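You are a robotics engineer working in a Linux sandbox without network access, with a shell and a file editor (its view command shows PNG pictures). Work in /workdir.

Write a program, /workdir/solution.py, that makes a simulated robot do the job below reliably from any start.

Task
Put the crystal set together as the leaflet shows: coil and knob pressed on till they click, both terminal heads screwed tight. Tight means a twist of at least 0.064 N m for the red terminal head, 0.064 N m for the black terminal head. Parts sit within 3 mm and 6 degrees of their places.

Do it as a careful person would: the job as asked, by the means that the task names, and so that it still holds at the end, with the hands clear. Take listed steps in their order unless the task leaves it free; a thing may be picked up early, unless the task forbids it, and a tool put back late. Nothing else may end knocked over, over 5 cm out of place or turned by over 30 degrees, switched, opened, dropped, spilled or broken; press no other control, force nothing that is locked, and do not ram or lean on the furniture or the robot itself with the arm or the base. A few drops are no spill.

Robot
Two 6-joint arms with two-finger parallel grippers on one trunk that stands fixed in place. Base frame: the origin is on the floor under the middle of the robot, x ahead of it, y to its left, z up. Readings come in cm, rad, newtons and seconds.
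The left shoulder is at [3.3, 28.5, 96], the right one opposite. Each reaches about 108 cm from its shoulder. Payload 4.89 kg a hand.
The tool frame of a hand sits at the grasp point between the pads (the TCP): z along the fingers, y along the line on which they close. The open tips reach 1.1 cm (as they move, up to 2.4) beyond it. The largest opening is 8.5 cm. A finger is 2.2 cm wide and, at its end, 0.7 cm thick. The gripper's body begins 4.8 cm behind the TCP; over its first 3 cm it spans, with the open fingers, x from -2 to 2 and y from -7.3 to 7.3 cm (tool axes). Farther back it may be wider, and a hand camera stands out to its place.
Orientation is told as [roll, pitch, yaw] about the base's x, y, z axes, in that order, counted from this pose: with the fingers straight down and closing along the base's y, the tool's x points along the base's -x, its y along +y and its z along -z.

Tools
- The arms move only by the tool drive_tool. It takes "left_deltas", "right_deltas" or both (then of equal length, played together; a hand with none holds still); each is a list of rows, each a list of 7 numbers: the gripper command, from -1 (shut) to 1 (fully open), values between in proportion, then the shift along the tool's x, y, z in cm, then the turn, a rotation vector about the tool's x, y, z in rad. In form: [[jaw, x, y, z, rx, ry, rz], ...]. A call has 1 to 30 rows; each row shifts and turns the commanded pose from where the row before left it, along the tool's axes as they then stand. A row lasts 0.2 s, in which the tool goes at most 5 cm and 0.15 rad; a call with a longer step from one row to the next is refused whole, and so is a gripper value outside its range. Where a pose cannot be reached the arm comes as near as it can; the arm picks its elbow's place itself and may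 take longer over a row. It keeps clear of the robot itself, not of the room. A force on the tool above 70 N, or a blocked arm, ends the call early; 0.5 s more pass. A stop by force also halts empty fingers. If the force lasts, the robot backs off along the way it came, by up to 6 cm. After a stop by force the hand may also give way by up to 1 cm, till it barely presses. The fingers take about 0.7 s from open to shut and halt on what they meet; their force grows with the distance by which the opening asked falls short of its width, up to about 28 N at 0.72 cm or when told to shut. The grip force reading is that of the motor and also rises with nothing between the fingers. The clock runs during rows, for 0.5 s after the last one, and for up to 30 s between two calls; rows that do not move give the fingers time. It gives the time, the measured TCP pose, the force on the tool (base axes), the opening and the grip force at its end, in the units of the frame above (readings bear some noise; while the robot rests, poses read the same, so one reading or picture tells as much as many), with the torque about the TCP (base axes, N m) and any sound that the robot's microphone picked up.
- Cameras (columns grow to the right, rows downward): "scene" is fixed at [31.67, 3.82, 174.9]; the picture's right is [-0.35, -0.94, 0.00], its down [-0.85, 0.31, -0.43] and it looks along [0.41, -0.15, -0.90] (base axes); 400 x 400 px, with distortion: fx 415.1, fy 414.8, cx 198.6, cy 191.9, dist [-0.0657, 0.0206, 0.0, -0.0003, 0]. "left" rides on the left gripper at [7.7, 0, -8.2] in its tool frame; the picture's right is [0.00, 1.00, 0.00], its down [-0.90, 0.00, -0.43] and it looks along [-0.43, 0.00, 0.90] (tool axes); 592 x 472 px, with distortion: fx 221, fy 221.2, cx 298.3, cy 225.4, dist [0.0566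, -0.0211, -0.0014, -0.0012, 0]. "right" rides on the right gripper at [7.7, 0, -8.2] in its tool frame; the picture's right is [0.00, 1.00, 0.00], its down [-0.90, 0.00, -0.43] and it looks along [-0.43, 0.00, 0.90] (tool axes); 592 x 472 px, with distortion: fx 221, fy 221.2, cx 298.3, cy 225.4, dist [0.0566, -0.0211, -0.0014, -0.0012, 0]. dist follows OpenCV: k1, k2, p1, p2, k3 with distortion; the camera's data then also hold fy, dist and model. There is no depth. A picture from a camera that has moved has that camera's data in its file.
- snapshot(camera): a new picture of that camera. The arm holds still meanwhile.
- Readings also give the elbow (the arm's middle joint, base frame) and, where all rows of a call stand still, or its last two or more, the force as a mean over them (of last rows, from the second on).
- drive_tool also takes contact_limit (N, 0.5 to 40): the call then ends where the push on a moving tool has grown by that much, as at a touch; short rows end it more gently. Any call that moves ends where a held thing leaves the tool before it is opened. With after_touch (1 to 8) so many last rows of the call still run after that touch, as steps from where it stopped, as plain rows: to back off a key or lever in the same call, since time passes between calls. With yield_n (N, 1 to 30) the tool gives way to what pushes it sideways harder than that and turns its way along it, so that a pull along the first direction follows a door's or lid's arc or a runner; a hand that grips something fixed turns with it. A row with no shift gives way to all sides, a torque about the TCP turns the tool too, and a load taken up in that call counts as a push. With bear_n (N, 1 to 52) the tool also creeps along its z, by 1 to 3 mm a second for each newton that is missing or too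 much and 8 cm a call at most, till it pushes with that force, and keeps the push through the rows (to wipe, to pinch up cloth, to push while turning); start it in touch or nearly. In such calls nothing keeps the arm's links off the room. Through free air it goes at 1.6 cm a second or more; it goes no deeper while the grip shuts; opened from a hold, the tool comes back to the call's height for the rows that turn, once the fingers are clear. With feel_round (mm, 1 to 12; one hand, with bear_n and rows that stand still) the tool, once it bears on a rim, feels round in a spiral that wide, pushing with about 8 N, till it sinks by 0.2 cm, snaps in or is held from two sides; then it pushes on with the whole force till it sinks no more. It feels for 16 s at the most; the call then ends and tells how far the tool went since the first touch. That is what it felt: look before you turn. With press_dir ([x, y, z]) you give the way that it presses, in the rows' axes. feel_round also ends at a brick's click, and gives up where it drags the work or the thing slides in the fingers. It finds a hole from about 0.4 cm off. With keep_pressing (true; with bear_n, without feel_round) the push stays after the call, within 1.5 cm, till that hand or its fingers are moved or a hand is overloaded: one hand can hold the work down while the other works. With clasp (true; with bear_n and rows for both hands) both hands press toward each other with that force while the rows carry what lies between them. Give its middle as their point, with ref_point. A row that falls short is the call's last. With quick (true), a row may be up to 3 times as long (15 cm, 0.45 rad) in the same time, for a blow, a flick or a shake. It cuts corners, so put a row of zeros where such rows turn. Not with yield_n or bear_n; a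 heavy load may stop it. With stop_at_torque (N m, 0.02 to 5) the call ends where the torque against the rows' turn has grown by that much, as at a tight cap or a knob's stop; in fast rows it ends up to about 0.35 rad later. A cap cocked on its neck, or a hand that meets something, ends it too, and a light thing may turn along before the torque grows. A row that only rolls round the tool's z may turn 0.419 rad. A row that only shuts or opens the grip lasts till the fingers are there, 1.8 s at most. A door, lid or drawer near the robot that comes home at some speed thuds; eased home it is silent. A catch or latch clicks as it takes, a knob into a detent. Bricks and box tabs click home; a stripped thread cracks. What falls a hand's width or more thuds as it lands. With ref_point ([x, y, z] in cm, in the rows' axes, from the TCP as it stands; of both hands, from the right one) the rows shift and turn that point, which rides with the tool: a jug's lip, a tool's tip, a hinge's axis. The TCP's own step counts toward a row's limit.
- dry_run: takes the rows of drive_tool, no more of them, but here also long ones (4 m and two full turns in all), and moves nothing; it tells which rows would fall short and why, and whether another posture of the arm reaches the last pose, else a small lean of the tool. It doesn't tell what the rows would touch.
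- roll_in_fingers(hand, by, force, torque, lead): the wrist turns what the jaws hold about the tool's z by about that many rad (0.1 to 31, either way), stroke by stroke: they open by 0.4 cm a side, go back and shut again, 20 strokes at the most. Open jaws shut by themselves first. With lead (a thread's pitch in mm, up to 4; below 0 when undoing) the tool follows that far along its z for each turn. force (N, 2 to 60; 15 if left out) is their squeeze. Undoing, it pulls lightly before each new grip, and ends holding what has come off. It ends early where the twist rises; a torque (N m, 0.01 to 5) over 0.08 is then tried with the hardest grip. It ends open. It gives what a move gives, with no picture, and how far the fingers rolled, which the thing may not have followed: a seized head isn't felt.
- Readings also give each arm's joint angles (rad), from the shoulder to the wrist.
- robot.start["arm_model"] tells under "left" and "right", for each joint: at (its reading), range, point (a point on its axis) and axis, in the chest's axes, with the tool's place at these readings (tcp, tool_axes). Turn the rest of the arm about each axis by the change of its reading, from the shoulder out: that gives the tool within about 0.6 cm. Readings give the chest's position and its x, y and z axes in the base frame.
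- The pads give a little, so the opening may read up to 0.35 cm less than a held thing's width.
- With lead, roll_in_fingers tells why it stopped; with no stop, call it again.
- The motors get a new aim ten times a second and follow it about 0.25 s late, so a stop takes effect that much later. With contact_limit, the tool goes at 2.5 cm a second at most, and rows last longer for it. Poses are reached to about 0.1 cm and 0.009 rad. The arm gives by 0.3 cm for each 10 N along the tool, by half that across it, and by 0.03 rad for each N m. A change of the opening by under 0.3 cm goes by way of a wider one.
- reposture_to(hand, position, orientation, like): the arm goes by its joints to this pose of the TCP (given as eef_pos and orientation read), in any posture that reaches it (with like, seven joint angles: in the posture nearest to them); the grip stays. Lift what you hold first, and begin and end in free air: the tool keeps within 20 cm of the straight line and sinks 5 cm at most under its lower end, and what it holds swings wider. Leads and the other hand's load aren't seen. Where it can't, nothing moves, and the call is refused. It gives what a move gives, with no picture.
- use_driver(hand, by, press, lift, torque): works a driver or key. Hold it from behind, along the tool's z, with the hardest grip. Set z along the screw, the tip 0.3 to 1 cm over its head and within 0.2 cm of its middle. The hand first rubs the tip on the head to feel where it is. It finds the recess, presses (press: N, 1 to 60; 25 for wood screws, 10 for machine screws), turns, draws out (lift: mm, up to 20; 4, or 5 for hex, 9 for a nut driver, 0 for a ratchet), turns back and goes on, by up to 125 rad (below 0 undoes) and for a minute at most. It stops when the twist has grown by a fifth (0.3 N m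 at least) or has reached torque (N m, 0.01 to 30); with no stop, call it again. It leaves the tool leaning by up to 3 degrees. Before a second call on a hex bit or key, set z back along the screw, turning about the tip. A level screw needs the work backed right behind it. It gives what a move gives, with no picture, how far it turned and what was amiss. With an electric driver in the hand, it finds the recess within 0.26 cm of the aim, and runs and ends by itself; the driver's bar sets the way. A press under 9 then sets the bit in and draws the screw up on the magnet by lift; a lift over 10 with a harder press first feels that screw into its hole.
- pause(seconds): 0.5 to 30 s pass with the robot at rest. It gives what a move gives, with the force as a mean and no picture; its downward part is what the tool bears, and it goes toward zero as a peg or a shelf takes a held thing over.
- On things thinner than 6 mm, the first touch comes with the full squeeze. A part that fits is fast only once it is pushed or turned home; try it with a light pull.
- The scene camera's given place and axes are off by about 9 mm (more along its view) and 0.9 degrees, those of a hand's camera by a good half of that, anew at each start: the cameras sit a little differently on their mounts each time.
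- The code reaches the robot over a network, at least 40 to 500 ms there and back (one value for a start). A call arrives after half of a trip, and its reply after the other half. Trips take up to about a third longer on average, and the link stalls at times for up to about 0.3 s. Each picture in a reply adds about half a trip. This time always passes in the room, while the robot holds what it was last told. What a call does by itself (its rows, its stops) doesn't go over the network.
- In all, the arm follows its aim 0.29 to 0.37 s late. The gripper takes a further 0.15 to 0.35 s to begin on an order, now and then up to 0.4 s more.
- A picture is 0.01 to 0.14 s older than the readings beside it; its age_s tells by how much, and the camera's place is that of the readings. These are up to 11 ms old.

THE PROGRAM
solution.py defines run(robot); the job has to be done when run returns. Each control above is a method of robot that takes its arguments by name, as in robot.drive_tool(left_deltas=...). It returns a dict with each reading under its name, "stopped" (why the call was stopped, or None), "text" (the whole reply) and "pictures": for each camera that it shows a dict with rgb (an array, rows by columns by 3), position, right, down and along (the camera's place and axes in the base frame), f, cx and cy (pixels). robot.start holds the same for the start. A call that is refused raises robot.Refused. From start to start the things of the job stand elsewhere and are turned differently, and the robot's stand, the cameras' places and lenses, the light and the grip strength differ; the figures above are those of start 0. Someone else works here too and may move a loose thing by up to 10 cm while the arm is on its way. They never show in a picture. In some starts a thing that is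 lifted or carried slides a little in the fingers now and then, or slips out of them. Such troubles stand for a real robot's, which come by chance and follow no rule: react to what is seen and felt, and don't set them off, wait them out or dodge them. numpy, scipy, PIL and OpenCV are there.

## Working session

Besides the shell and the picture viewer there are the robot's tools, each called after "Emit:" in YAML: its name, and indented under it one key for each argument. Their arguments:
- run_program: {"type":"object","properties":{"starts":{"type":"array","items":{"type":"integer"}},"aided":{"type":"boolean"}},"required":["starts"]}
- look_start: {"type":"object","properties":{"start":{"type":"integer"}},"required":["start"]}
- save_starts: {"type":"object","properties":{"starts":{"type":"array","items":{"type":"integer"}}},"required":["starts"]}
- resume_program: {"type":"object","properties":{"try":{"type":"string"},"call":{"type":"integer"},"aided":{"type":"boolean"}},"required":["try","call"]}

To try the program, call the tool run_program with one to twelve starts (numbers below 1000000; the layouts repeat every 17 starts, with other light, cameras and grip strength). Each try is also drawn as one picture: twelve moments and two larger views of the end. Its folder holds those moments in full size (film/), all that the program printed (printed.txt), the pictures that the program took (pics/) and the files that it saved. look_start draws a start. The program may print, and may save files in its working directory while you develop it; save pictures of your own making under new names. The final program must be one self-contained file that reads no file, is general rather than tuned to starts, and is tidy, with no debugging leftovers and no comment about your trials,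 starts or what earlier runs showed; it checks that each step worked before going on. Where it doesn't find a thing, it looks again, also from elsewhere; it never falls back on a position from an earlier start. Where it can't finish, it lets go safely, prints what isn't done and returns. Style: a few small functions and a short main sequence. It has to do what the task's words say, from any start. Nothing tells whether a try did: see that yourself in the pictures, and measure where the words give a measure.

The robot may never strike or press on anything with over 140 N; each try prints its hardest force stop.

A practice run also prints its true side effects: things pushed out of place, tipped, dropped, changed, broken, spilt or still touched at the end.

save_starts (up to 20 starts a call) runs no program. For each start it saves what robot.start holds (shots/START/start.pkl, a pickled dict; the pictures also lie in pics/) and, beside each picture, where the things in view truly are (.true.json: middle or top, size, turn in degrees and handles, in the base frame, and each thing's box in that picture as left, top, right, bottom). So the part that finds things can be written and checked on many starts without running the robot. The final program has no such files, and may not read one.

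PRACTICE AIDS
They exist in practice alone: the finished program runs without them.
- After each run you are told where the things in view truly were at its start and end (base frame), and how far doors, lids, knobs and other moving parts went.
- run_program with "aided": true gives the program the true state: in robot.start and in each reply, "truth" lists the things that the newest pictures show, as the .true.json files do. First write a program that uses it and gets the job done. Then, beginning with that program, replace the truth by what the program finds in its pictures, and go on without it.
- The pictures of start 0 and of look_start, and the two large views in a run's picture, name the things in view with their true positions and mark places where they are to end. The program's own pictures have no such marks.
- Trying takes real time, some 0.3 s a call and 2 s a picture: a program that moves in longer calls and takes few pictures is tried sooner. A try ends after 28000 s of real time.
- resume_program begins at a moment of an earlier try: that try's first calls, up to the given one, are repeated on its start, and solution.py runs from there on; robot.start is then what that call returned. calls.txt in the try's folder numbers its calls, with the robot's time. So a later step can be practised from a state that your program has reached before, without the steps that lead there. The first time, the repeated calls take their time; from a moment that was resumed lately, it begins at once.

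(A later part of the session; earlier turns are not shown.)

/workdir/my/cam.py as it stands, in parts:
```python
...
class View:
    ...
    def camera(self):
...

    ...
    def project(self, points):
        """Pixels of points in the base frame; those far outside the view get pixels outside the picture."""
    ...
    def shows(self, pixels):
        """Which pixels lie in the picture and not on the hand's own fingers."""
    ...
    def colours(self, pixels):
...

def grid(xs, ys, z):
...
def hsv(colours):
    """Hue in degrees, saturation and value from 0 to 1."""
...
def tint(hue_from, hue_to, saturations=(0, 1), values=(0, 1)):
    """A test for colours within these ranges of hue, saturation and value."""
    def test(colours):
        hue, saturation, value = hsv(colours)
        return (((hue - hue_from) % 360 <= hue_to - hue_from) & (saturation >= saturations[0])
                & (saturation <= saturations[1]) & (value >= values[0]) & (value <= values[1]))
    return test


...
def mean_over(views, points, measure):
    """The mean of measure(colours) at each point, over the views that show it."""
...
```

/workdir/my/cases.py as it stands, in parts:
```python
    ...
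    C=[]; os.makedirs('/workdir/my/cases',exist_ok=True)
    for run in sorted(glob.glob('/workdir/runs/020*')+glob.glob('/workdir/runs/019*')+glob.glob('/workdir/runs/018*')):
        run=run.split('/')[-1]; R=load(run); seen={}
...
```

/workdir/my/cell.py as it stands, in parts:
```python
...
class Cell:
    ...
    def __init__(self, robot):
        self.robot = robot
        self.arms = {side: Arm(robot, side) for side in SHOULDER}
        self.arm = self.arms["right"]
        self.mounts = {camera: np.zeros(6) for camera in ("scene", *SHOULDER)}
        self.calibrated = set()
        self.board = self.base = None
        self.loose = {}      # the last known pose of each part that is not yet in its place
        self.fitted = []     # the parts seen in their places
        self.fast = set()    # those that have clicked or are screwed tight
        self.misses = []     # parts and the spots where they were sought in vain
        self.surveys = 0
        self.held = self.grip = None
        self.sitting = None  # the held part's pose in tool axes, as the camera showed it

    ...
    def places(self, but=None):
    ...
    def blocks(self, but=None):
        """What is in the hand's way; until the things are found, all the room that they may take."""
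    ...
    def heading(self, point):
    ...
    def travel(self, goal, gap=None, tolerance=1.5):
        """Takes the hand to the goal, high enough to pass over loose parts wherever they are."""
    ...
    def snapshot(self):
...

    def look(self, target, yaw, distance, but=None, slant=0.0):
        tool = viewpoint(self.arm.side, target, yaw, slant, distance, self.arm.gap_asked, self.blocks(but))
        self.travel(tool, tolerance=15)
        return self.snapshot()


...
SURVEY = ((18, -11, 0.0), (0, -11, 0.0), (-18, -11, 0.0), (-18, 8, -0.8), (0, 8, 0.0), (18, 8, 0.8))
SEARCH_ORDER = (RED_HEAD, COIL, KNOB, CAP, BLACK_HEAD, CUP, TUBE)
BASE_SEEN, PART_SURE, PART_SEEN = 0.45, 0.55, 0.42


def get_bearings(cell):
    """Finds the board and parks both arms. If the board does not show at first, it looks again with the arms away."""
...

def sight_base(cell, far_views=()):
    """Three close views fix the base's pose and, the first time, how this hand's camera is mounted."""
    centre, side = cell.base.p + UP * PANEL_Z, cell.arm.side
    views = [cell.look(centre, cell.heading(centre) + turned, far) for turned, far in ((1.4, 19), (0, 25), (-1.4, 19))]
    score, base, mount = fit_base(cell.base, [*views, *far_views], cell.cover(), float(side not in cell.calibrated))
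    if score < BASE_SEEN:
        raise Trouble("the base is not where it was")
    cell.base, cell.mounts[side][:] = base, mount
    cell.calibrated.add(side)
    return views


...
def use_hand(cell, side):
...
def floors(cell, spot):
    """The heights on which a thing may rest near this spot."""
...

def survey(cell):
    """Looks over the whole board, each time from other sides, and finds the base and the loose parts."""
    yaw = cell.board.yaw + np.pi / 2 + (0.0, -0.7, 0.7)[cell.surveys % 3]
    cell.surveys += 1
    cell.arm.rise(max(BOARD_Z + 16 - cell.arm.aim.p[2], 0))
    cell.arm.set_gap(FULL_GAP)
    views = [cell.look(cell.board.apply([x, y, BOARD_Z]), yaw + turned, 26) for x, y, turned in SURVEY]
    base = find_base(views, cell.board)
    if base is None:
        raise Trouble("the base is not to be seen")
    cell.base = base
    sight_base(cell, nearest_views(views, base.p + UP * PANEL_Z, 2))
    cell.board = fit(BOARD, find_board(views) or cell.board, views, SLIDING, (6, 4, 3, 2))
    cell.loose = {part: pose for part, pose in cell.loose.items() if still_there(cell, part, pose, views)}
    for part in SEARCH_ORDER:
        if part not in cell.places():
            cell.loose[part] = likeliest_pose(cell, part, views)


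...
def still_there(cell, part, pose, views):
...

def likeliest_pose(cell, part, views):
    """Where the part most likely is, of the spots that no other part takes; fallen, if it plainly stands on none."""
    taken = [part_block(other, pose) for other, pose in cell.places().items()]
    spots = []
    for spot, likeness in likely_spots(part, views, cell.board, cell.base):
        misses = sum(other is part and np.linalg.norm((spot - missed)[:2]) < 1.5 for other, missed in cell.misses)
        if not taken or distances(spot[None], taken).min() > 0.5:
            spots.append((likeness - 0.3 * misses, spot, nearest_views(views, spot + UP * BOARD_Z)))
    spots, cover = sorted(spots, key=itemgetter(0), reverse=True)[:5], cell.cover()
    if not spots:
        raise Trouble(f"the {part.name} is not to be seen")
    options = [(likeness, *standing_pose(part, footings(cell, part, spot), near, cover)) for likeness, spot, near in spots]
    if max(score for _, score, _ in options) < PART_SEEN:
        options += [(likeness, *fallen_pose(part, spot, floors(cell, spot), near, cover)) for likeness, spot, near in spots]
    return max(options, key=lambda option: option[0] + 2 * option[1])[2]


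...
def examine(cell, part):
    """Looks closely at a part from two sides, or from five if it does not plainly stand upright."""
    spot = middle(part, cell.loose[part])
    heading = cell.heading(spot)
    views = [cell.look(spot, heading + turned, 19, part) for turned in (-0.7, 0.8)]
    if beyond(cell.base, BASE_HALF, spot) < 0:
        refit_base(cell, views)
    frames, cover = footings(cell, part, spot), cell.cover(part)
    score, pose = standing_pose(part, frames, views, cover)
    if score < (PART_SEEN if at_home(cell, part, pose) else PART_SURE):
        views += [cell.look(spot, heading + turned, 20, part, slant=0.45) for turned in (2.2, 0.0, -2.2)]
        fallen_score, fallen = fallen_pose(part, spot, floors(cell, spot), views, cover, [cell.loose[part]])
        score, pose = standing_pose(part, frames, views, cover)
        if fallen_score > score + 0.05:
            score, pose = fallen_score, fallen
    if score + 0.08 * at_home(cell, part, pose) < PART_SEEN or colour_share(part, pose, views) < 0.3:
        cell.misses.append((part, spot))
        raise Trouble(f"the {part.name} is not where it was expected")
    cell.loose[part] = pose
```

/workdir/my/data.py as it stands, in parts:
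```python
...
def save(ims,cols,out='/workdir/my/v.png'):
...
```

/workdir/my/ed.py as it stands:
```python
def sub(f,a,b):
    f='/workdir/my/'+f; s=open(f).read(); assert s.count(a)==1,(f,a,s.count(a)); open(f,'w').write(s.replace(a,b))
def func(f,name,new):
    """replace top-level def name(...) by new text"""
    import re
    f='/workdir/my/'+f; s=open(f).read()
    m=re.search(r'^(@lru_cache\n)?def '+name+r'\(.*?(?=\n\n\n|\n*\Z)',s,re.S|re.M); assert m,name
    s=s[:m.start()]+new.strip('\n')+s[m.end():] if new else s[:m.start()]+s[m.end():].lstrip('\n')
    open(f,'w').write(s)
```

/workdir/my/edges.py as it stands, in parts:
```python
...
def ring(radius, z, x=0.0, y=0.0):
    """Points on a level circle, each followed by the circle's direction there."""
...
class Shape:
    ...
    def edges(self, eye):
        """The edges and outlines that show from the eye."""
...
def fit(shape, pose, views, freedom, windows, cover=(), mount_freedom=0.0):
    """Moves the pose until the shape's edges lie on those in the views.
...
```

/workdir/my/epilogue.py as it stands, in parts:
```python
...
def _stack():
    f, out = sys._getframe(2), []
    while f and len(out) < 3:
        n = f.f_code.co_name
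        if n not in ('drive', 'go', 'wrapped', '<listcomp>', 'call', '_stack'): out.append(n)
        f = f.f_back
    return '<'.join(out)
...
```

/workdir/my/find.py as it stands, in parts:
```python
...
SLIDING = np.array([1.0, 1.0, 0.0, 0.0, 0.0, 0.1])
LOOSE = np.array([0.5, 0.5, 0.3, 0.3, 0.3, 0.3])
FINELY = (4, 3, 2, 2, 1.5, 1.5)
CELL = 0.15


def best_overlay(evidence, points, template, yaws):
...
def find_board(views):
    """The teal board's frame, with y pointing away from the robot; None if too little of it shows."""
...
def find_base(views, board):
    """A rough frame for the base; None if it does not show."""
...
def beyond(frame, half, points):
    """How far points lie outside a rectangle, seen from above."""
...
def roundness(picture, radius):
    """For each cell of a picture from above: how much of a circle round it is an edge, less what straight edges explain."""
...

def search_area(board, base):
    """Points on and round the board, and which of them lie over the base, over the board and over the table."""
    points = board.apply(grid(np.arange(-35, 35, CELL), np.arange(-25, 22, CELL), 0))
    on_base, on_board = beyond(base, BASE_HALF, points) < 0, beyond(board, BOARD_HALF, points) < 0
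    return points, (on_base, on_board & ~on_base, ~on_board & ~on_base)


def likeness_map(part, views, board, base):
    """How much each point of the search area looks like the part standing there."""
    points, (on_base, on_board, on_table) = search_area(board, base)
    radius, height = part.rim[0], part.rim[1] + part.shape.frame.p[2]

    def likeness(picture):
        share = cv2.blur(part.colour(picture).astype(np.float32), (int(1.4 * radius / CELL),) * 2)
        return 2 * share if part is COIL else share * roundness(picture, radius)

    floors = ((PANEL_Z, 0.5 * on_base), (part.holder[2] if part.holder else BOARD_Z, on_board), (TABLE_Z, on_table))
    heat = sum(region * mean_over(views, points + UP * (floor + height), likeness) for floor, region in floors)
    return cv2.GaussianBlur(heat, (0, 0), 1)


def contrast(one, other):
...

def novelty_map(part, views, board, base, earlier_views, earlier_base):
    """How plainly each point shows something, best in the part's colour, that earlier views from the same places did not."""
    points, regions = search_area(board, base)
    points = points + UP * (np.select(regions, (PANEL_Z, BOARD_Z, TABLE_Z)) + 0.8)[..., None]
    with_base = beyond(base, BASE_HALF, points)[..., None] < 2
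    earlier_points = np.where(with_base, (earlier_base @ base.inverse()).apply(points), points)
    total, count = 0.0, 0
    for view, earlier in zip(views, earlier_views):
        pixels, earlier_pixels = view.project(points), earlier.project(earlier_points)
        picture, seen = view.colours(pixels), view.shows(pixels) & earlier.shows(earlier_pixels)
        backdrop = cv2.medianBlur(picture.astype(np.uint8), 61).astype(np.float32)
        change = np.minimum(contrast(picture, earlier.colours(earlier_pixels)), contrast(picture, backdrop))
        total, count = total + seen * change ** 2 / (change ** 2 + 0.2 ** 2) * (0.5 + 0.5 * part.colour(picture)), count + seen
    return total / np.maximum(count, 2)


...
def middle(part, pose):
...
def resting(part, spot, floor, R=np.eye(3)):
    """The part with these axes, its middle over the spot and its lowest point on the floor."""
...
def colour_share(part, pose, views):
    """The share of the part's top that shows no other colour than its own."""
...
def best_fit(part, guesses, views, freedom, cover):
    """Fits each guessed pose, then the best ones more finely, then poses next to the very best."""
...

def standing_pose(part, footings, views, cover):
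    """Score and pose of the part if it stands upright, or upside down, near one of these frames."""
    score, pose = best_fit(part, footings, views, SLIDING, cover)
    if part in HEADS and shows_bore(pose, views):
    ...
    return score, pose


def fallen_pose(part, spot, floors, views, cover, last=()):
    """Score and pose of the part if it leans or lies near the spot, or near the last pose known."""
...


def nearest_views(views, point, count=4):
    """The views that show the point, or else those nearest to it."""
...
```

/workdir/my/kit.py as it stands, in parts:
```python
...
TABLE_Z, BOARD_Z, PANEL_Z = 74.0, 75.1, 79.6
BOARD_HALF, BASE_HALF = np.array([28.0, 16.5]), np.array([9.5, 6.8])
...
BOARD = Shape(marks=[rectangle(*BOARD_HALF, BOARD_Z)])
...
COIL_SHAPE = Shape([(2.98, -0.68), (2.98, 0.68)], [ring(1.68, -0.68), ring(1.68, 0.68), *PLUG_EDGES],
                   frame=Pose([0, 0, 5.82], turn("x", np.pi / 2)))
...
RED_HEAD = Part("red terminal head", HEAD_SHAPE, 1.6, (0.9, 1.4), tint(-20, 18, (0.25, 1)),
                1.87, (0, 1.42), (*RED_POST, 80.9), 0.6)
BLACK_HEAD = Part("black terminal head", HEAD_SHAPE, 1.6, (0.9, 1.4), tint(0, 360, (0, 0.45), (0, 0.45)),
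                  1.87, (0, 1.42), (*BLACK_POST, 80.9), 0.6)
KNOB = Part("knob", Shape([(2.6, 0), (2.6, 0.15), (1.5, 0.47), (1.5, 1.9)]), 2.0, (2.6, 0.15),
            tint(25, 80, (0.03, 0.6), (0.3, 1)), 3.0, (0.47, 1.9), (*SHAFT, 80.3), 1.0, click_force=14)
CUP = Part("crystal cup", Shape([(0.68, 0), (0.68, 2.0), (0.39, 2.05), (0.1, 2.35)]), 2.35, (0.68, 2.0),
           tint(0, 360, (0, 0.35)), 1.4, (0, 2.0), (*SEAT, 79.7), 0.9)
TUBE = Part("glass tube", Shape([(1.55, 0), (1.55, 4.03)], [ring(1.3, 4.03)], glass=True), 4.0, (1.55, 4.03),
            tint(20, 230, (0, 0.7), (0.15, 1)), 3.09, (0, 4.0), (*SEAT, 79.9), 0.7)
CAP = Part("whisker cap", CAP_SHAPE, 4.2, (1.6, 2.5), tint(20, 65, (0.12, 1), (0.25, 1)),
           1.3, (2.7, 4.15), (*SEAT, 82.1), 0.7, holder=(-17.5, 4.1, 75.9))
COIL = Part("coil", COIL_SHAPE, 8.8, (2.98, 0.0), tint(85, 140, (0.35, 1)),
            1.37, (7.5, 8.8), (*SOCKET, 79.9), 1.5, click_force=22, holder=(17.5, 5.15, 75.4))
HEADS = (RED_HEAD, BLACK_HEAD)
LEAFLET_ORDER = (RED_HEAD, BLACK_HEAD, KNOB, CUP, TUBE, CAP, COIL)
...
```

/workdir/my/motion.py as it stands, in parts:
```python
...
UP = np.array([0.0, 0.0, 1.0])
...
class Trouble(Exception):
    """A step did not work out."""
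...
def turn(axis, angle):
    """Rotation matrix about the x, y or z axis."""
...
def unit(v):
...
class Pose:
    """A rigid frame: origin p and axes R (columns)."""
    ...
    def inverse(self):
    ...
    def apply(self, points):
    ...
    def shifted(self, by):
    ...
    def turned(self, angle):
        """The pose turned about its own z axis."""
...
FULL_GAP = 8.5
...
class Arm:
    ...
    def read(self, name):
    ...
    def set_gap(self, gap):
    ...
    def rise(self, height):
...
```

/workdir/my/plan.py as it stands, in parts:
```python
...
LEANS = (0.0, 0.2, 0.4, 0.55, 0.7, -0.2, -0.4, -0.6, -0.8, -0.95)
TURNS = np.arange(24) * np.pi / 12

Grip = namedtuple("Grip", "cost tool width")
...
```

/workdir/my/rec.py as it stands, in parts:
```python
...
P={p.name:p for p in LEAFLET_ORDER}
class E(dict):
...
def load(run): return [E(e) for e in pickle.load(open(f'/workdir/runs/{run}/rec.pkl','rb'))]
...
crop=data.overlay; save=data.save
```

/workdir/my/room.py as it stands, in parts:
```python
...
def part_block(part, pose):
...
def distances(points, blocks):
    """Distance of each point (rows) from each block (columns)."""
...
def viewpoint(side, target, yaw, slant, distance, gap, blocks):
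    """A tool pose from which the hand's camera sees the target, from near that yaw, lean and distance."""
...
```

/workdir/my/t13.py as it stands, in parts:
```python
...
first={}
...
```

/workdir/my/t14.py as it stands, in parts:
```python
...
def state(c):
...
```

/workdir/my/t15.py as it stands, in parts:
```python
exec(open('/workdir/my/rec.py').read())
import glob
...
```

View /workdir/my/v.png

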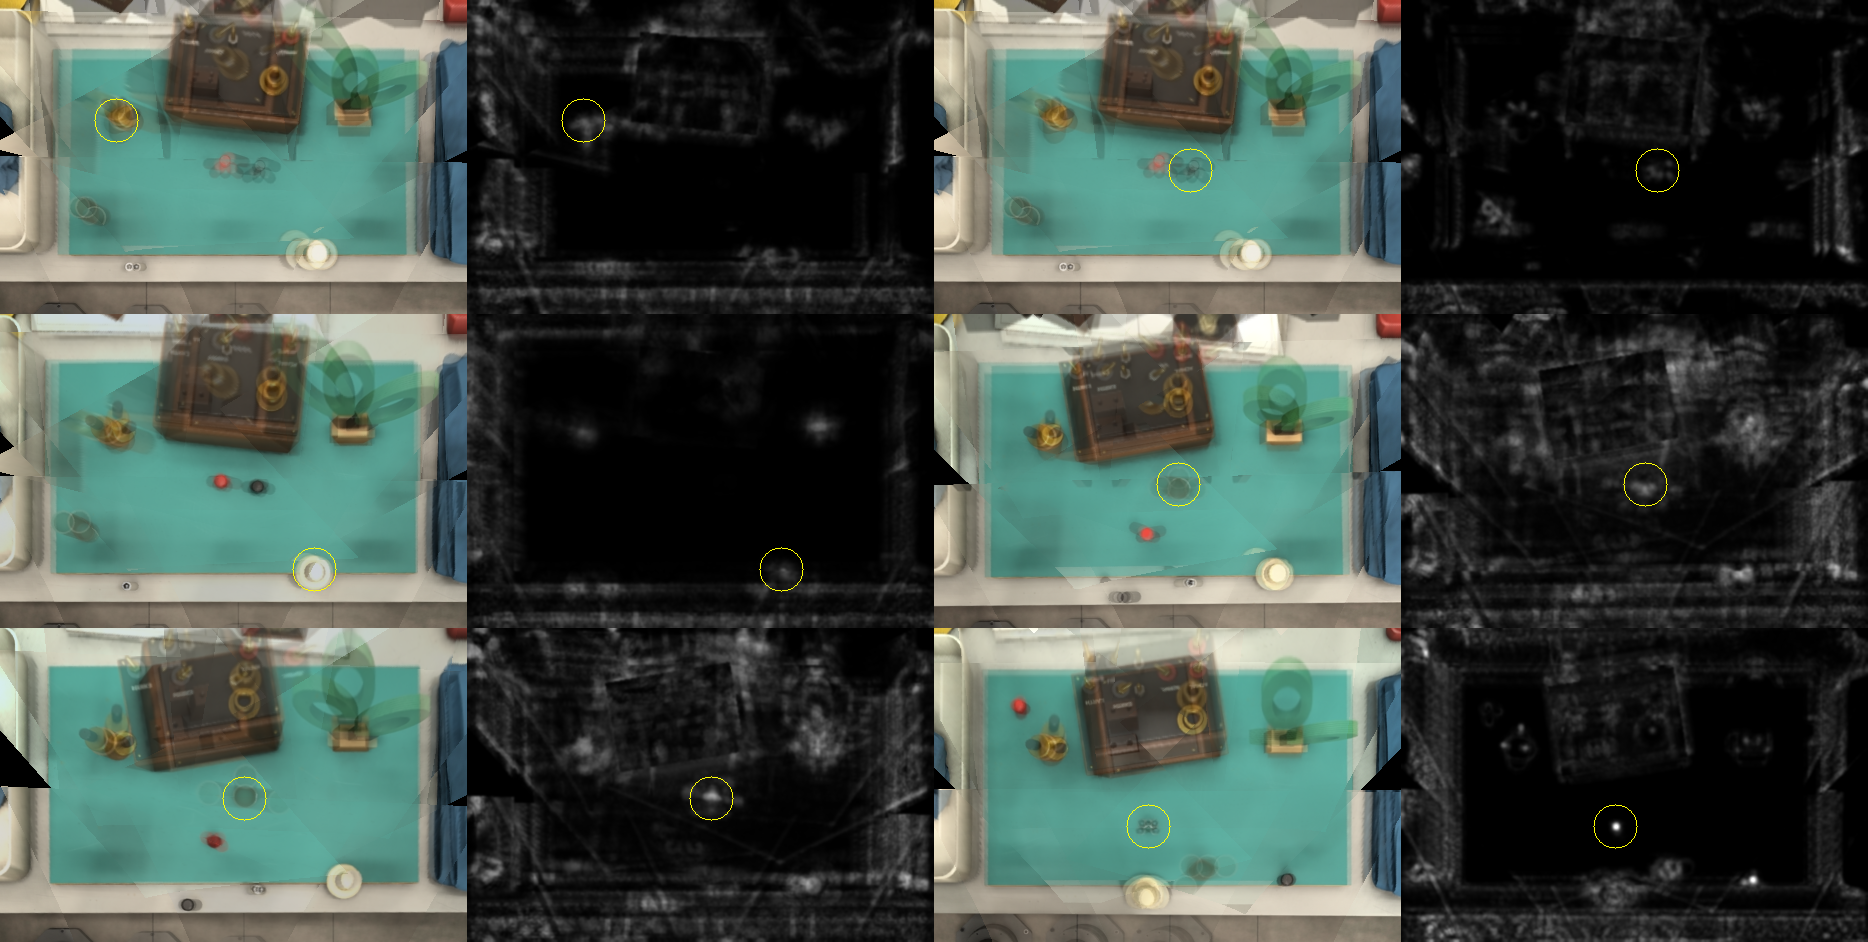

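```bash
cd /workdir/my; cat > t19.py <<'E'
exec(open("/workdir/my/t14.py").read().rsplit("if __name"+"__",1)[0])
Q=[]
for run,c in first.items():
    V,B,b,_=state(c); T=c['T']
    for p in (RED_HEAD,BLACK_HEAD,KNOB,CUP,TUBE): Q.append(B.inverse().apply(T[p.name]['centre'])[:2])
    t=T['knob']; s=run[-2:]
    for v in nearest_views(V,np.array(t['centre']),2):
        for r,z in((0.8,1.9),(2.1,0.3)):
            px=v.project(ring(r,t['foot_top_z'][0]+z,*t['centre'][:2])[:,:3]); col=v.colours(px)
            s+=f"  {np.median(hsv(col),1).round(2)} {KNOB.colour(col).mean():.1f}"
    print(s)
Q=np.array(Q); print(Q.min(0),Q.max(0))
E
time python3 t19.py
```

```text
51  [60.    0.16  1.  ] 1.0  [54.13  0.22  1.  ] 1.0  [60.   0.1  1. ] 1.0  [57.55  0.21  1.  ] 1.0
52  [53.9   0.06  0.92] 0.6  [43.84  0.19  0.77] 0.8  [51.25  0.11  0.97] 1.0  [43.89  0.23  0.94] 1.0
53  [64.02  0.21  0.96] 1.0  [59.83  0.22  0.91] 1.0  [44.32  0.26  0.94] 1.0  [42.    0.29  0.89] 1.0
54  [49.    0.22  0.9 ] 1.0  [39.23  0.26  0.86] 1.0  [63.81  0.07  0.95] 1.0  [55.77  0.15  0.95] 1.0
55  [42.5   0.25  0.92] 1.0  [40.47  0.27  0.9 ] 1.0  [53.66  0.23  0.96] 1.0  [48.77  0.28  0.91] 1.0
57  [56.45  0.06  0.73] 0.6  [54.11  0.18  0.73] 0.9  [37.77  0.06  0.86] 1.0  [50.98  0.17  0.86] 1.0
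58  [14.88  0.06  0.92] 0.0  [43.66  0.16  0.92] 1.0  [44.32  0.21  1.  ] 1.0  [39.41  0.3   1.  ] 1.0
60  [16.86  0.04  0.78] 0.0  [39.86  0.09  0.78] 0.7  [17.65  0.04  0.76] 0.0  [25.15  0.04  0.76] 0.5
61  [36.8   0.34  0.94] 1.0  [37.22  0.34  0.81] 1.0  [48.65  0.27  1.  ] 1.0  [39.54  0.32  0.93] 1.0
62  [78.46  0.14  0.99] 0.8  [67.1   0.23  0.94] 0.8  [60.    0.14  1.  ] 1.0  [48.11  0.26  0.98] 1.0
63  [52.37  0.25  0.85] 1.0  [39.96  0.3   0.8 ] 1.0  [1.6088e+02 3.0000e-02 8.4000e-01] 0.0  [8.291e+01 7.000e-02 8.400e-01] 0.3
64  [80.33  0.11  0.72] 0.5  [73.19  0.16  0.72] 0.6  [1.9171e+02 4.0000e-02 7.6000e-01] 0.0  [1.6369e+02 4.0000e-02 7.5000e-01] 0.0
65  [22.22  0.05  0.82] 0.5  [39.71  0.14  0.54] 0.4  [46.21  0.25  0.81] 1.0  [45.12  0.29  0.68] 0.7
66  [52.24  0.2   1.  ] 1.0  [42.65  0.29  0.93] 1.0  [40.21  0.32  0.91] 1.0  [40.01  0.33  0.79] 1.0
67  [6.e+01 2.e-02 1.e+00] 0.2  [60.    0.11  1.  ] 1.0  [60.    0.15  1.  ] 1.0  [49.98  0.24  1.  ] 1.0
68  [7.062e+01 6.000e-02 8.700e-01] 1.0  [64.34  0.14  0.87] 1.0  [60.3   0.16  1.  ] 1.0  [46.3   0.27  0.98] 1.0
69  [2.0952e+02 6.0000e-02 8.1000e-01] 0.0  [1.1542e+02 6.0000e-02 7.9000e-01] 0.2  [1.9057e+02 3.0000e-02 8.5000e-01] 0.3  [71.69  0.17  0.83] 0.6
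70  [83.77  0.16  0.92] 0.4  [75.5   0.16  0.9 ] 0.5  [58.57  0.17  0.83] 1.0  [47.81  0.25  0.8 ] 1.0
72  [76.79  0.18  0.75] 0.6  [76.04  0.17  0.75] 0.6  [106.31   0.12   0.86] 0.0  [77.44  0.2   0.83] 0.6
73  [49.38  0.14  0.93] 1.0  [46.35  0.07  0.71] 0.5  [47.39  0.09  0.87] 0.9  [50.88  0.17  0.84] 0.6
75  [5.889e+01 4.000e-02 8.900e-01] 1.0  [56.97  0.1   0.89] 1.0  [59.74  0.11  0.88] 1.0  [51.54  0.19  0.88] 1.0
77  [42.06  0.23  0.88] 1.0  [40.46  0.24  0.87] 1.0  [42.49  0.12  0.92] 1.0  [46.87  0.22  0.92] 1.0
78  [39.86  0.31  0.9 ] 1.0  [39.8   0.32  0.8 ] 1.0  [46.36  0.29  0.93] 1.0  [44.32  0.3   0.78] 1.0
79  [57.21  0.15  0.99] 1.0  [59.44  0.26  0.95] 0.6  [45.95  0.15  0.97] 1.0  [45.47  0.26  0.95] 1.0
80  [43.95  0.27  0.91] 1.0  [42.09  0.27  0.85] 1.0  [9.14e+01 6.00e-02 9.30e-01] 0.0  [60.89  0.16  0.91] 0.9
87  [1.0245e+02 6.0000e-02 9.4000e-01] 0.0  [74.23  0.16  0.94] 0.8  [48.51  0.23  0.94] 1.0  [45.06  0.27  0.89] 1.0
88  [76.96  0.09  0.8 ] 0.6  [58.57  0.15  0.77] 1.0  [2.1299e+02 3.0000e-02 7.6000e-01] 0.0  [2.0454e+02 3.0000e-02 7.5000e-01] 0.0
91  [42.1   0.26  0.96] 1.0  [42.8   0.28  0.77] 0.6  [67.58  0.13  0.98] 0.6  [66.06  0.33  0.72] 0.6
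95  [44.81  0.29  0.83] 1.0  [42.29  0.31  0.73] 1.0  [1.0974e+02 8.0000e-02 8.0000e-01] 0.3  [74.72  0.21  0.79] 0.6
[-27.4622686  -21.79147309] [22.38105078 15.09549427]
real	0m5.132s
user	0m5.017s
sys	0m0.300s
```

```bash
cd /workdir/my; python3 - <<'E'
exec(open('/workdir/my/ed.py').read())
sub('cam.py','''    """A test for colours within these ranges of hue, saturation and value."""''','''    """A test for colours within these ranges of hue, saturation and value. The hue of a near grey does not count."""''')
sub('cam.py','''        return (((hue - hue_from) % 360 <= hue_to - hue_from) & (saturation >= saturations[0])
                & (saturation <= saturations[1]) & (value >= values[0]) & (value <= values[1]))''',
'''        right_hue = ((hue - hue_from) % 360 <= hue_to - hue_from) | (saturation < 0.12)
        return right_hue & (saturation == saturation.clip(*saturations)) & (value == value.clip(*values))''')
sub('kit.py','tint(25, 80, (0.03, 0.6), (0.3, 1))','tint(20, 100, (0, 0.6), (0.3, 1))')
func('find.py','search_area','''class SearchArea:
    """Points on and round the board, seen from above, and what is known of each."""

    def __init__(self, board, base):
        self.base, self.points = base, board.apply(grid(np.arange(-35, 35, CELL), np.arange(-25, 22, CELL), 0))
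        off_board = beyond(board, BOARD_HALF, self.points)
        self.floor = np.select([beyond(base, BASE_HALF, self.points) < 0, off_board < 0], [PANEL_Z, BOARD_Z], TABLE_Z)
        self.chance = (1.6 - 0.15 * off_board).clip(0, 1)

    def likeness(self, part, views):
        """How much each point looks like the part standing there."""
        radius, height = part.rim[0], part.rim[1] + part.shape.frame.p[2]

        def measure(picture):
            share = cv2.blur(part.colour(picture).astype(np.float32), (int(1.4 * radius / CELL),) * 2)
            return 2 * share if part is COIL else share * roundness(picture, radius)

        heat = 0.0
        for floor, weight in ((PANEL_Z, 0.5), (BOARD_Z, 1.0), (TABLE_Z, 1.0)):
            foot = part.holder[2] if part.holder and floor == BOARD_Z else floor
            heat = heat + weight * (self.floor == floor) * mean_over(views, self.points + UP * (foot + height), measure)
        return cv2.GaussianBlur(heat, (0, 0), 1)

    def novelty(self, part, views, earlier):
        """How plainly each point shows something, best in the part's colour, that the same views did not show earlier."""
        points = self.points + UP * (self.floor + 0.8)[..., None]
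        with_base = beyond(self.base, BASE_HALF, points)[..., None] < 2
        earlier_points = np.where(with_base, (earlier.base @ self.base.inverse()).apply(points), points)
        total, count = 0.0, 0
        for now, then in zip(views, earlier.views):
            pixels, earlier_pixels = now.project(points), then.project(earlier_points)
            picture, seen = now.colours(pixels), now.shows(pixels) & then.shows(earlier_pixels)
            others = then.colours(earlier_pixels), cv2.blur(picture, (101, 1)), cv2.medianBlur(picture.astype(np.uint8), 61)
            change = np.min([contrast(picture, other.astype(np.float32)) for other in others], 0)
            total = total + seen * change ** 2 / (change ** 2 + 0.2 ** 2) * (0.5 + 0.5 * part.colour(picture))
            count = count + seen
        return total / np.maximum(count, 2)

    def spots(self, part, views, earlier, taken, seats):
        """The likeliest spots for the part outside the blocks that are taken, and the seats, each with its merit."""
        flat = self.points.reshape(-1, 3)
        free = distances(flat, taken).min(1).reshape(self.floor.shape) > 0.3 if taken else True
        heat = self.likeness(part, views)
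        if earlier:
            heat += 1.5 * cv2.GaussianBlur(self.novelty(part, views, earlier) * free, (0, 0), 0.5 * part.rim[0] / CELL)
        heat *= self.chance
        peaks = np.flatnonzero((heat == ndimage.maximum_filter(heat, 15)) & free)
        chosen = [*peaks[np.argsort(-heat.flat[peaks])][:12], *(np.linalg.norm(flat - seat.p, axis=1).argmin() for seat in seats)]
        return [(heat.flat[i], flat[i]) for i in chosen]
''')
for n in ('likeness_map','novelty_map','peaks'): func('find.py',n,'')
E
sed -n '/^def roundness/,/^def body/p' find.py | tail -30
```

```text
        with_base = beyond(self.base, BASE_HALF, points)[..., None] < 2
        earlier_points = np.where(with_base, (earlier.base @ self.base.inverse()).apply(points), points)
        total, count = 0.0, 0
        for now, then in zip(views, earlier.views):
            pixels, earlier_pixels = now.project(points), then.project(earlier_points)
            picture, seen = now.colours(pixels), now.shows(pixels) & then.shows(earlier_pixels)
            others = then.colours(earlier_pixels), cv2.blur(picture, (101, 1)), cv2.medianBlur(picture.astype(np.uint8), 61)
            change = np.min([contrast(picture, other.astype(np.float32)) for other in others], 0)
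            total = total + seen * change ** 2 / (change ** 2 + 0.2 ** 2) * (0.5 + 0.5 * part.colour(picture))
            count = count + seen
        return total / np.maximum(count, 2)

    def spots(self, part, views, earlier, taken, seats):
        """The likeliest spots for the part outside the blocks that are taken, and the seats, each with its merit."""
        flat = self.points.reshape(-1, 3)
        free = distances(flat, taken).min(1).reshape(self.floor.shape) > 0.3 if taken else True
        heat = self.likeness(part, views)
        if earlier:
            heat += 1.5 * cv2.GaussianBlur(self.novelty(part, views, earlier) * free, (0, 0), 0.5 * part.rim[0] / CELL)
        heat *= self.chance
        peaks = np.flatnonzero((heat == ndimage.maximum_filter(heat, 15)) & free)
        chosen = [*peaks[np.argsort(-heat.flat[peaks])][:12], *(np.linalg.norm(flat - seat.p, axis=1).argmin() for seat in seats)]
        return [(heat.flat[i], flat[i]) for i in chosen]


def contrast(one, other):
    return cv2.blur(np.linalg.norm(np.log((one + 30) / (other + 30)), axis=-1), (3, 3))


def body(part):
```

```bash
cd /workdir/my; python3 - <<'E'
exec(open('/workdir/my/ed.py').read())
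sub('find.py','peaks[np.argsort(-heat.flat[peaks])][:12]','peaks[np.argsort(-heat.flat[peaks])][:7]')
sub('cell.py','''        self.surveys = 0
''','''        self.surveys, self.first_survey = 0, None
''')
sub('cell.py','''    def look(self, target, yaw, distance, but=None, slant=0.0):
        tool = viewpoint(self.arm.side, target, yaw, slant, distance, self.arm.gap_asked, self.blocks(but))
        self.travel(tool, tolerance=15)
        return self.snapshot()
''','''    def look_from(self, tool):
        self.travel(tool, tolerance=15)
        return self.snapshot()

    def look(self, target, yaw, distance, but=None, slant=0.0):
        return self.look_from(viewpoint(self.arm.side, target, yaw, slant, distance, self.arm.gap_asked, self.blocks(but)))
''')
sub('cell.py','''BASE_SEEN, PART_SURE, PART_SEEN = 0.45, 0.55, 0.42
''','''BASE_SEEN, PART_SURE, PART_SEEN = 0.45, 0.55, 0.42

Survey = namedtuple("Survey", "side views base")
''')
func('cell.py','footings','''def seats(cell, part):
    """The frames in which the part sits on the base or in its holder."""
    screwed = [cell.home(part, screwed=True)] if part in HEADS else []
    return [cell.home(part), *screwed] + ([cell.board @ Pose(part.holder)] if part.holder else [])


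def footings(cell, part, spot):
    """The frames near this spot in which the part may stand."""
    return [seat for seat in seats(cell, part) if np.linalg.norm((seat.p - spot)[:2]) < 3] + [
        Pose([*spot[:2], floor], cell.board.R) for floor in floors(cell, spot)]


def overview(cell):
    """Views of the whole board: those of the first survey once more, to see what has changed, and some from other sides."""
    first = cell.first_survey
    cell.arm.rise(max(BOARD_Z + 16 - cell.arm.aim.p[2], 0))
    if first:
        use_hand(cell, first.side)
    cell.arm.set_gap(FULL_GAP)
    views = [cell.look_from(view.tool) for view in first.views] if first else []
    yaw = cell.board.yaw + np.pi / 2 + (0.0, -0.7, 0.7)[cell.surveys % 3]
    cell.surveys += 1
    return views + [cell.look(cell.board.apply([x, y, BOARD_Z]), yaw + turned, 26) for x, y, turned in SURVEY]
''')
func('cell.py','survey','''def survey(cell):
    """Looks over the whole board and finds the base and the loose parts."""
    views = overview(cell)
    base = find_base(views, cell.board)
    if base is None:
        raise Trouble("the base is not to be seen")
    cell.base = base
    sight_base(cell, nearest_views(views, base.p + UP * PANEL_Z, 2))
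    cell.board = fit(BOARD, find_board(views) or cell.board, views, SLIDING, (6, 4, 3, 2))
    cell.loose = {part: pose for part, pose in cell.loose.items() if still_there(cell, part, pose, views)}
    for part in SEARCH_ORDER:
        if part not in cell.places():
            cell.loose[part] = likeliest_pose(cell, part, views)
    cell.first_survey = cell.first_survey or Survey(cell.arm.side, views, cell.base)
''')
func('cell.py','likeliest_pose','''def likeliest_pose(cell, part, views):
    """Where the part most likely is, as if it stood there. Only a close look tells whether it has fallen over."""
    taken = [part_block(other, pose) for other, pose in cell.places().items()]
    options = []
    for merit, spot in SearchArea(cell.board, cell.base).spots(part, views, cell.first_survey, taken, seats(cell, part)):
        score, pose = standing_pose(part, footings(cell, part, spot), nearest_views(views, spot + UP * BOARD_Z), cell.cover())
        misses = sum(other is part and np.linalg.norm((spot - missed)[:2]) < 2 for other, missed in cell.misses)
        options.append((merit + 2 * score - 0.4 * misses, pose if score > PART_SEEN else Pose([*spot[:2], pose.p[2]], pose.R)))
    return max(options, key=itemgetter(0))[1]
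''')
sub('cell.py','''    heading = cell.heading(spot)
''','''    heading = cell.heading(spot) + (0.0, 0.5, -0.5)[len(cell.misses) % 3]
''')
E
cat > t20.py <<'E'
exec(open('/workdir/my/rec.py').read())
import glob,collections
S=collections.defaultdict(list)
for run in sorted(glob.glob('/workdir/runs/019*')):
    R=load(run.split('/')[-1])
    for i in range(len(R)-2):
        a,b=R[i],R[i+1]
        pair='look<examine' in a['where'].replace('<listcomp>','') and a['where']==b['where'] and R[i-1]['where']!=a['where']
        sb='sight_base' in a['where'] and a['where']==b['where'] and R[i-1]['where']!=a['where'] and a['mount'].any()
        if not(pair or sb) or not a['base']: continue
        B=R[i+2]['B']; PL=a['PL']; V=None; T={**R[i-1]['T'],**a['T'],**b['T']}
        for p in LEAFLET_ORDER:
            home=B@Pose(p.home); m=middle(p,home)
            if p.name not in T: continue
            there=np.linalg.norm(np.array(T[p.name]['centre'])[:2]-m[:2])<1
            V=V or [a['view'],b['view']]
            if max(np.linalg.norm(v.project(m)-[298,260]) for v in V)>85 or max(np.linalg.norm(v.camera.p-m) for v in V)>26: continue
            if p is CUP and T.get(TUBE.name,{'centre':[0,0,0]})['centre'][2]>81: continue
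            if p is TUBE and T.get(CAP.name,{'centre':[0,0,0]})['centre'][2]>83: continue
            if len([1 for x in S[p,there] if x[2]==run[-2:]])>=2: continue
            cover=[(q.shape,z) for q,z in PL.items() if q is not p]
            sc,pose=standing_pose(p,[home]+([home.shifted(-UP*.5)] if p in HEADS else []),V,cover)
            S[p,there].append((round(sc,2),round(colour_share(p,pose,V),2),run[-2:],round(float(np.linalg.norm(pose.p[:2]-home.p[:2])),2)))
for p in LEAFLET_ORDER:
    print(p.name,'there',len(S[p,True]),sorted(S[p,True])[:4]); print('   absent',len(S[p,False]),sorted(S[p,False])[::-1][:6])
E
time python3 t20.py | sed 's/np.float64//g; s/np.float32//g'
```

```text
red terminal head there 24 [((0.4), (1.0), '68', 0.07), ((0.46), (1.0), '68', 0.04), ((0.47), (1.0), '67', 0.08), ((0.52), (1.0), '79', 0.05)]
   absent 0 []
black terminal head there 24 [((0.45), (1.0), '68', 0.07), ((0.5), (1.0), '67', 0.07), ((0.52), (1.0), '67', 0.06), ((0.61), (1.0), '73', 0.06)]
   absent 0 []
knob there 18 [((0.58), (1.0), '65', 0.08), ((0.59), (1.0), '65', 0.01), ((0.59), (1.0), '68', 0.02), ((0.61), (1.0), '67', 0.04)]
   absent 10 [((0.18), (0.5), '70', 0.99), ((0.16), (0.0), '78', 0.68), ((0.15), (0.4), '67', 0.74), ((0.14), (0.49), '70', 0.82), ((0.13), (0.0), '73', 0.74), ((0.12), (0.23), '68', 1.17)]
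crystal cup there 12 [((0.46), (1.0), '65', 0.09), ((0.51), (1.0), '67', 0.18), ((0.61), (1.0), '73', 0.07), ((0.61), (1.0), '79', 0.03)]
   absent 2 [((0.3), (0.0), '67', 0.53), ((0.29), (0.25), '67', 0.26)]
glass tube there 11 [((0.49), (1.0), '67', 0.02), ((0.5), (1.0), '68', 0.02), ((0.55), (1.0), '73', 0.09), ((0.56), (1.0), '65', 0.08)]
   absent 12 [((0.36), (0.72), '70', 0.39), ((0.36), (0.67), '77', 0.39), ((0.34), (0.87), '72', 0.36), ((0.34), (0.81), '69', 0.34), ((0.31), (0.85), '75', 0.44), ((0.3), (0.78), '68', 0.44)]
whisker cap there 11 [((0.55), (0.96), '67', 0.05), ((0.56), (0.8), '79', 0.07), ((0.56), (0.82), '65', 0.18), ((0.56), (0.93), '68', 0.11)]
   absent 22 [((0.37), (0.23), '77', 0.34), ((0.37), (0.12), '72', 0.34), ((0.36), (0.3), '75', 0.06), ((0.36), (0.25), '79', 0.13), ((0.36), (0.2), '70', 0.35), ((0.36), (0.14), '69', 0.1)]
coil there 16 [((0.54), (1.0), '79', 0.07), ((0.56), (0.95), '68', 0.02), ((0.58), (1.0), '68', 0.07), ((0.6), (1.0), '65', 0.07)]
   absent 6 [((0.48), (1.0), '66', 0.4), ((0.4), (0.69), '68', 0.39), ((0.36), (1.0), '79', 0.88), ((0.29), (0.0), '75', 0.51), ((0.2), (1.0), '79', 0.36), ((0.18), (0.0), '68', 0.49)]
real	1m2.471s
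user	1m1.130s
sys	0m1.464s
```

```bash
cd /workdir; for n in "red" "black" "knob" "crystal cup" "glass tube" "whisker" "coil"; do echo -n "$n: "; cat runs/01[789]*/log.txt runs/020*/log.txt | grep ">> standing_pose" | grep "$n" | awk '{for(i=1;i<=NF;i++) if($i=="z") z=$(i+1); if (z>79.65) print $5}' | sort -n | awk '{a[NR]=$1} END{for(i=1;i<=12;i++) printf "%s ",a[i]; print " n",NR,"median",a[int(NR/2)]}'; done
```

```text
red: 0.41 0.41 0.41 0.44 0.45 0.45 0.45 0.47 0.49 0.49 0.49 0.50  n 68 median 0.63
black: 0.43 0.44 0.48 0.49 0.49 0.50 0.50 0.51 0.52 0.56 0.56 0.56  n 58 median 0.66
knob: 0.59 0.59 0.61 0.64 0.65 0.65 0.65 0.67 0.68 0.69 0.71 0.71  n 23 median 0.71
crystal cup: 0.28 0.42 0.55 0.60 0.62 0.64 0.66 0.66 0.67 0.67 0.69 0.70  n 20 median 0.67
glass tube: 0.50 0.50 0.50 0.51 0.52 0.56 0.61 0.63 0.64 0.64 0.65 0.65  n 23 median 0.65
whisker: 0.49 0.50 0.55 0.56 0.56 0.56 0.57 0.59 0.59 0.61 0.61 0.62  n 22 median 0.61
coil: 0.43 0.53 0.54 0.56 0.60 0.61 0.65 0.65 0.66 0.67 0.68 0.69  n 22 median 0.68
```

```bash
cd /workdir/my; sed -i 's/if score + 0.08 \* at_home(cell, part, pose) < PART_SEEN/if score + 0.04 * at_home(cell, part, pose) < PART_SEEN/' cell.py; cat > fcases.py <<'E'
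"""Groups of five close views of a part that truly leans or lies."""
exec(open('/workdir/my/rec.py').read())
import glob
os.makedirs('/workdir/my/fcases',exist_ok=True)
for run in sorted(g for a in sys.argv[1:] for g in glob.glob('/workdir/runs/'+a+'*')):
    run=run.split('/')[-1]; R=load(run); i=0; n={}
    while i+5<=len(R):
        if not all('examine' in R[j]['where'] for j in range(i,i+5)): i+=1; continue
        G=R[i:i+5]; T={}
        for e in G: T.update(e['T'])
        v=G[0]['view']; d=unit(v.tool.R@np.array([-.3,0,1])); tgt=v.camera.p+19*d
        p=min(G[0]['PL'],key=lambda p:np.linalg.norm(middle(p,G[0]['PL'][p])-tgt)); t=T.get(p.name)
        if t and t['tilt']>8 and np.linalg.norm((middle(p,G[0]['PL'][p])-t['centre'])[:2])<3.5:
            key=(p.name,round(t['centre'][0]),round(t['centre'][1])); n[key]=n.get(key,0)+1
            if n[key]<=2:
                pickle.dump(dict(G=[dict(e) for e in G],part=p.name,t=t),open(f'/workdir/my/fcases/{run}_{i}.pkl','wb'))
                print(run,i,p.name,t['centre'],t['tilt'],t['yaw'],middle(p,G[0]['PL'][p]).round(1))
        i+=5
E
python3 fcases.py 017 018 019 020
```

```text
017_start12 14 red terminal head [62.1, -2.4, 76.1] 90 -165.0 [61.8 -2.6 76. ]
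017_start12 28 red terminal head [62.1, -2.4, 76.1] 90 -165.0 [62.  -2.3 75.9]
018_start55 109 whisker cap [71.6, -15.3, 76.6] 57 4.0 [ 71.2 -15.1  77.2]
018_start58 41 crystal cup [83.6, 8.2, 81.3] 23 153.0 [83.3  8.4 80.9]
018_start63 14 red terminal head [62.2, -3.0, 76.1] 90 -165.0 [61.9 -2.6 76. ]
018_start63 29 red terminal head [62.2, -3.0, 76.1] 90 -165.0 [62.1 -2.9 75.9]
019_start73 32 black terminal head [81.7, -18.1, 74.9] 90 139.0 [ 81.5 -18.1  74.9]
020_start80 15 red terminal head [53.5, 5.8, 76.1] 90 164.0 [53.3  5.9 76. ]
020_start80 172 knob [70.2, -10.4, 76.1] 180 1.0 [ 70.2 -10.4  78. ]
020_start88 253 crystal cup [60.9, 8.3, 75.8] 90 -138.0 [60.9  8.2 75.8]
020_start91 421 coil [82.3, 9.0, 82.9] 52 -82.0 [82.6  8.4 83.5]
020_start95 441 coil [53.2, -56.7, 79.1] 40 -80.0 [ 53.  -56.   80.9]
020_start95 455 coil [53.2, -56.7, 79.1] 40 -80.0 [ 53.1 -56.3  80.9]
```

```bash
cd /workdir/my; python3 - <<'E'
exec(open('/workdir/my/ed.py').read())
func('find.py','fallen_pose','''def fallen_coil(spot, views, cover):
    """Score and pose of the coil: its ring is the space that the views agree to be green; the plug is tried all round it."""
    steps = np.arange(-7, 7, 0.3)
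    points = np.vstack([grid(steps, steps, z) for z in np.arange(TABLE_Z, 89, 0.3)]) + spot * [1, 1, 0]
    votes = sum(mean_over([view], points, COIL.colour) for view in views)
    green = points[votes >= np.sort(votes, None)[-400]]
    axes = np.linalg.eigh(np.cov(green.T))[1][:, ::-1]
    hoop = Pose(green.mean(0), axes * np.linalg.det(axes))
    return best_fit(COIL, [hoop.turned(t) @ COIL_SHAPE.frame.inverse() for t in TURNS], views, LOOSE, cover)


def fallen_pose(part, spot, floors, views, cover, last):
    """Score and pose of the part if it leans or lies near the spot. One that was last known to lie is sought so."""
    if part is COIL:
        return fallen_coil(spot, views, cover)
    guesses = [last] if abs(last.tilt - np.pi / 2) < 0.01 else [
        resting(part, spot, floor, turn("z", yaw) @ turn("x", tilt))
        for floor, tilt, yaw in product(floors, (0.3, 0.75, 1.2, np.pi / 2), TURNS[::2])]
    score, pose = best_fit(part, guesses, views, LOOSE, cover)
    level = turn("z", math.atan2(pose.R[0, 2], -pose.R[1, 2]))
    if abs(pose.tilt - np.pi / 2) > 0.2 or part is CAP:
        return score, Pose(pose.p, level @ turn("x", pose.tilt))
    lying = [resting(part, middle(part, pose), floor, level @ turn("x", np.pi / 2)) for floor in floors]
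    return score, min(lying, key=lambda one: abs(one.p[2] - pose.p[2]))
''')
sub('cell.py','views, cover, [cell.loose[part]])','views, cover, cell.loose[part])')
sub('plan.py','TURNS = np.arange(24) * np.pi / 12\n','')
sub('find.py','CELL = 0.15\n','CELL = 0.15\nTURNS = np.arange(24) * np.pi / 12\n')
E
cat > t21.py <<'E'
exec(open('/workdir/my/rec.py').read())
import glob,types
ims=[]
for f in sorted(g for a in sys.argv[1:] for g in glob.glob('/workdir/my/fcases/*'+a+'*')):
    c=pickle.load(open(f,'rb')); G=[E(e) for e in c['G']]; p=P[c['part']]; t=c['t']; V=[e['view'] for e in G]
    PL=G[-1]['PL']; cell=types.SimpleNamespace(base=G[-1]['B'],board=Pose(*G[-1]['board'])); spot=middle(p,PL[p])
    cover=[(q.shape,z) for q,z in PL.items() if q is not p]; t0=time.time()
    sc,pose=fallen_pose(p,spot,floors(cell,spot),V,cover,Pose([0,0,0])); t1=time.time()-t0
    s2,_=standing_pose(p,[Pose([*spot[:2],z],cell.board.R) for z in floors(cell,spot)],V,cover)
    m=pose.apply([0,0,p.height/2])
    print(f.split('/')[-1][:-4],p.name[:6],f'{t1:.0f}s fallen {sc:.2f} stand {s2:.2f} col {colour_share(p,pose,V):.2f} err',(m-t['centre']).round(1),'tilt',round(pose.tilt*57.3),t['tilt'],flush=True)
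    for v in (V[0],V[2],V[4]):
        pts,_=p.shape.edges(pose.inverse().apply(v.camera.p)); ims.append(crop(v,pose.apply(pts),m,50+p.height*9,260))
save(ims,6)
E
python3 t21.py 0
```

```text
017_start12_14 red te 3s fallen 0.74 stand 0.36 col 1.00 err [-0.   0.  -0.1] tilt 90 90
017_start12_28 red te 3s fallen 0.71 stand 0.36 col 1.00 err [-0.  -0.  -0.1] tilt 90 90
018_start55_109 whiske 4s fallen 0.61 stand 0.27 col 0.61 err [-0.1  0.1  0. ] tilt 57 57
018_start58_41 crysta 3s fallen 0.56 stand 0.31 col 1.00 err [-0.  0. -0.] tilt 20 23
018_start63_14 red te 3s fallen 0.51 stand 0.34 col 1.00 err [-0.1  0.  -0.1] tilt 90 90
018_start63_29 red te 3s fallen 0.52 stand 0.35 col 1.00 err [-0.1 -0.  -0.1] tilt 90 90
019_start73_32 black  3s fallen 0.53 stand 0.38 col 0.96 err [-0.  -0.1  0. ] tilt 90 90
020_start80_15 red te 4s fallen 0.68 stand 0.37 col 1.00 err [-0.   0.  -0.1] tilt 90 90
020_start80_172 knob 4s fallen 0.42 stand 0.18 col 1.00 err [0.  0.  1.9] tilt 0 180
020_start88_253 crysta 3s fallen 0.52 stand 0.21 col 0.90 err [ 0.  -0.1 -0. ] tilt 90 90
020_start91_421 coil 2s fallen 0.62 stand 0.14 col 0.99 err [ 0.5 -0.8  0.8] tilt 87 52
020_start95_441 coil 2s fallen 0.64 stand 0.24 col 0.98 err [-0. -0.  0.] tilt 41 40
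020_start95_455 coil 3s fallen 0.63 stand 0.26 col 0.98 err [-0. -0.  0.] tilt 41 40
```

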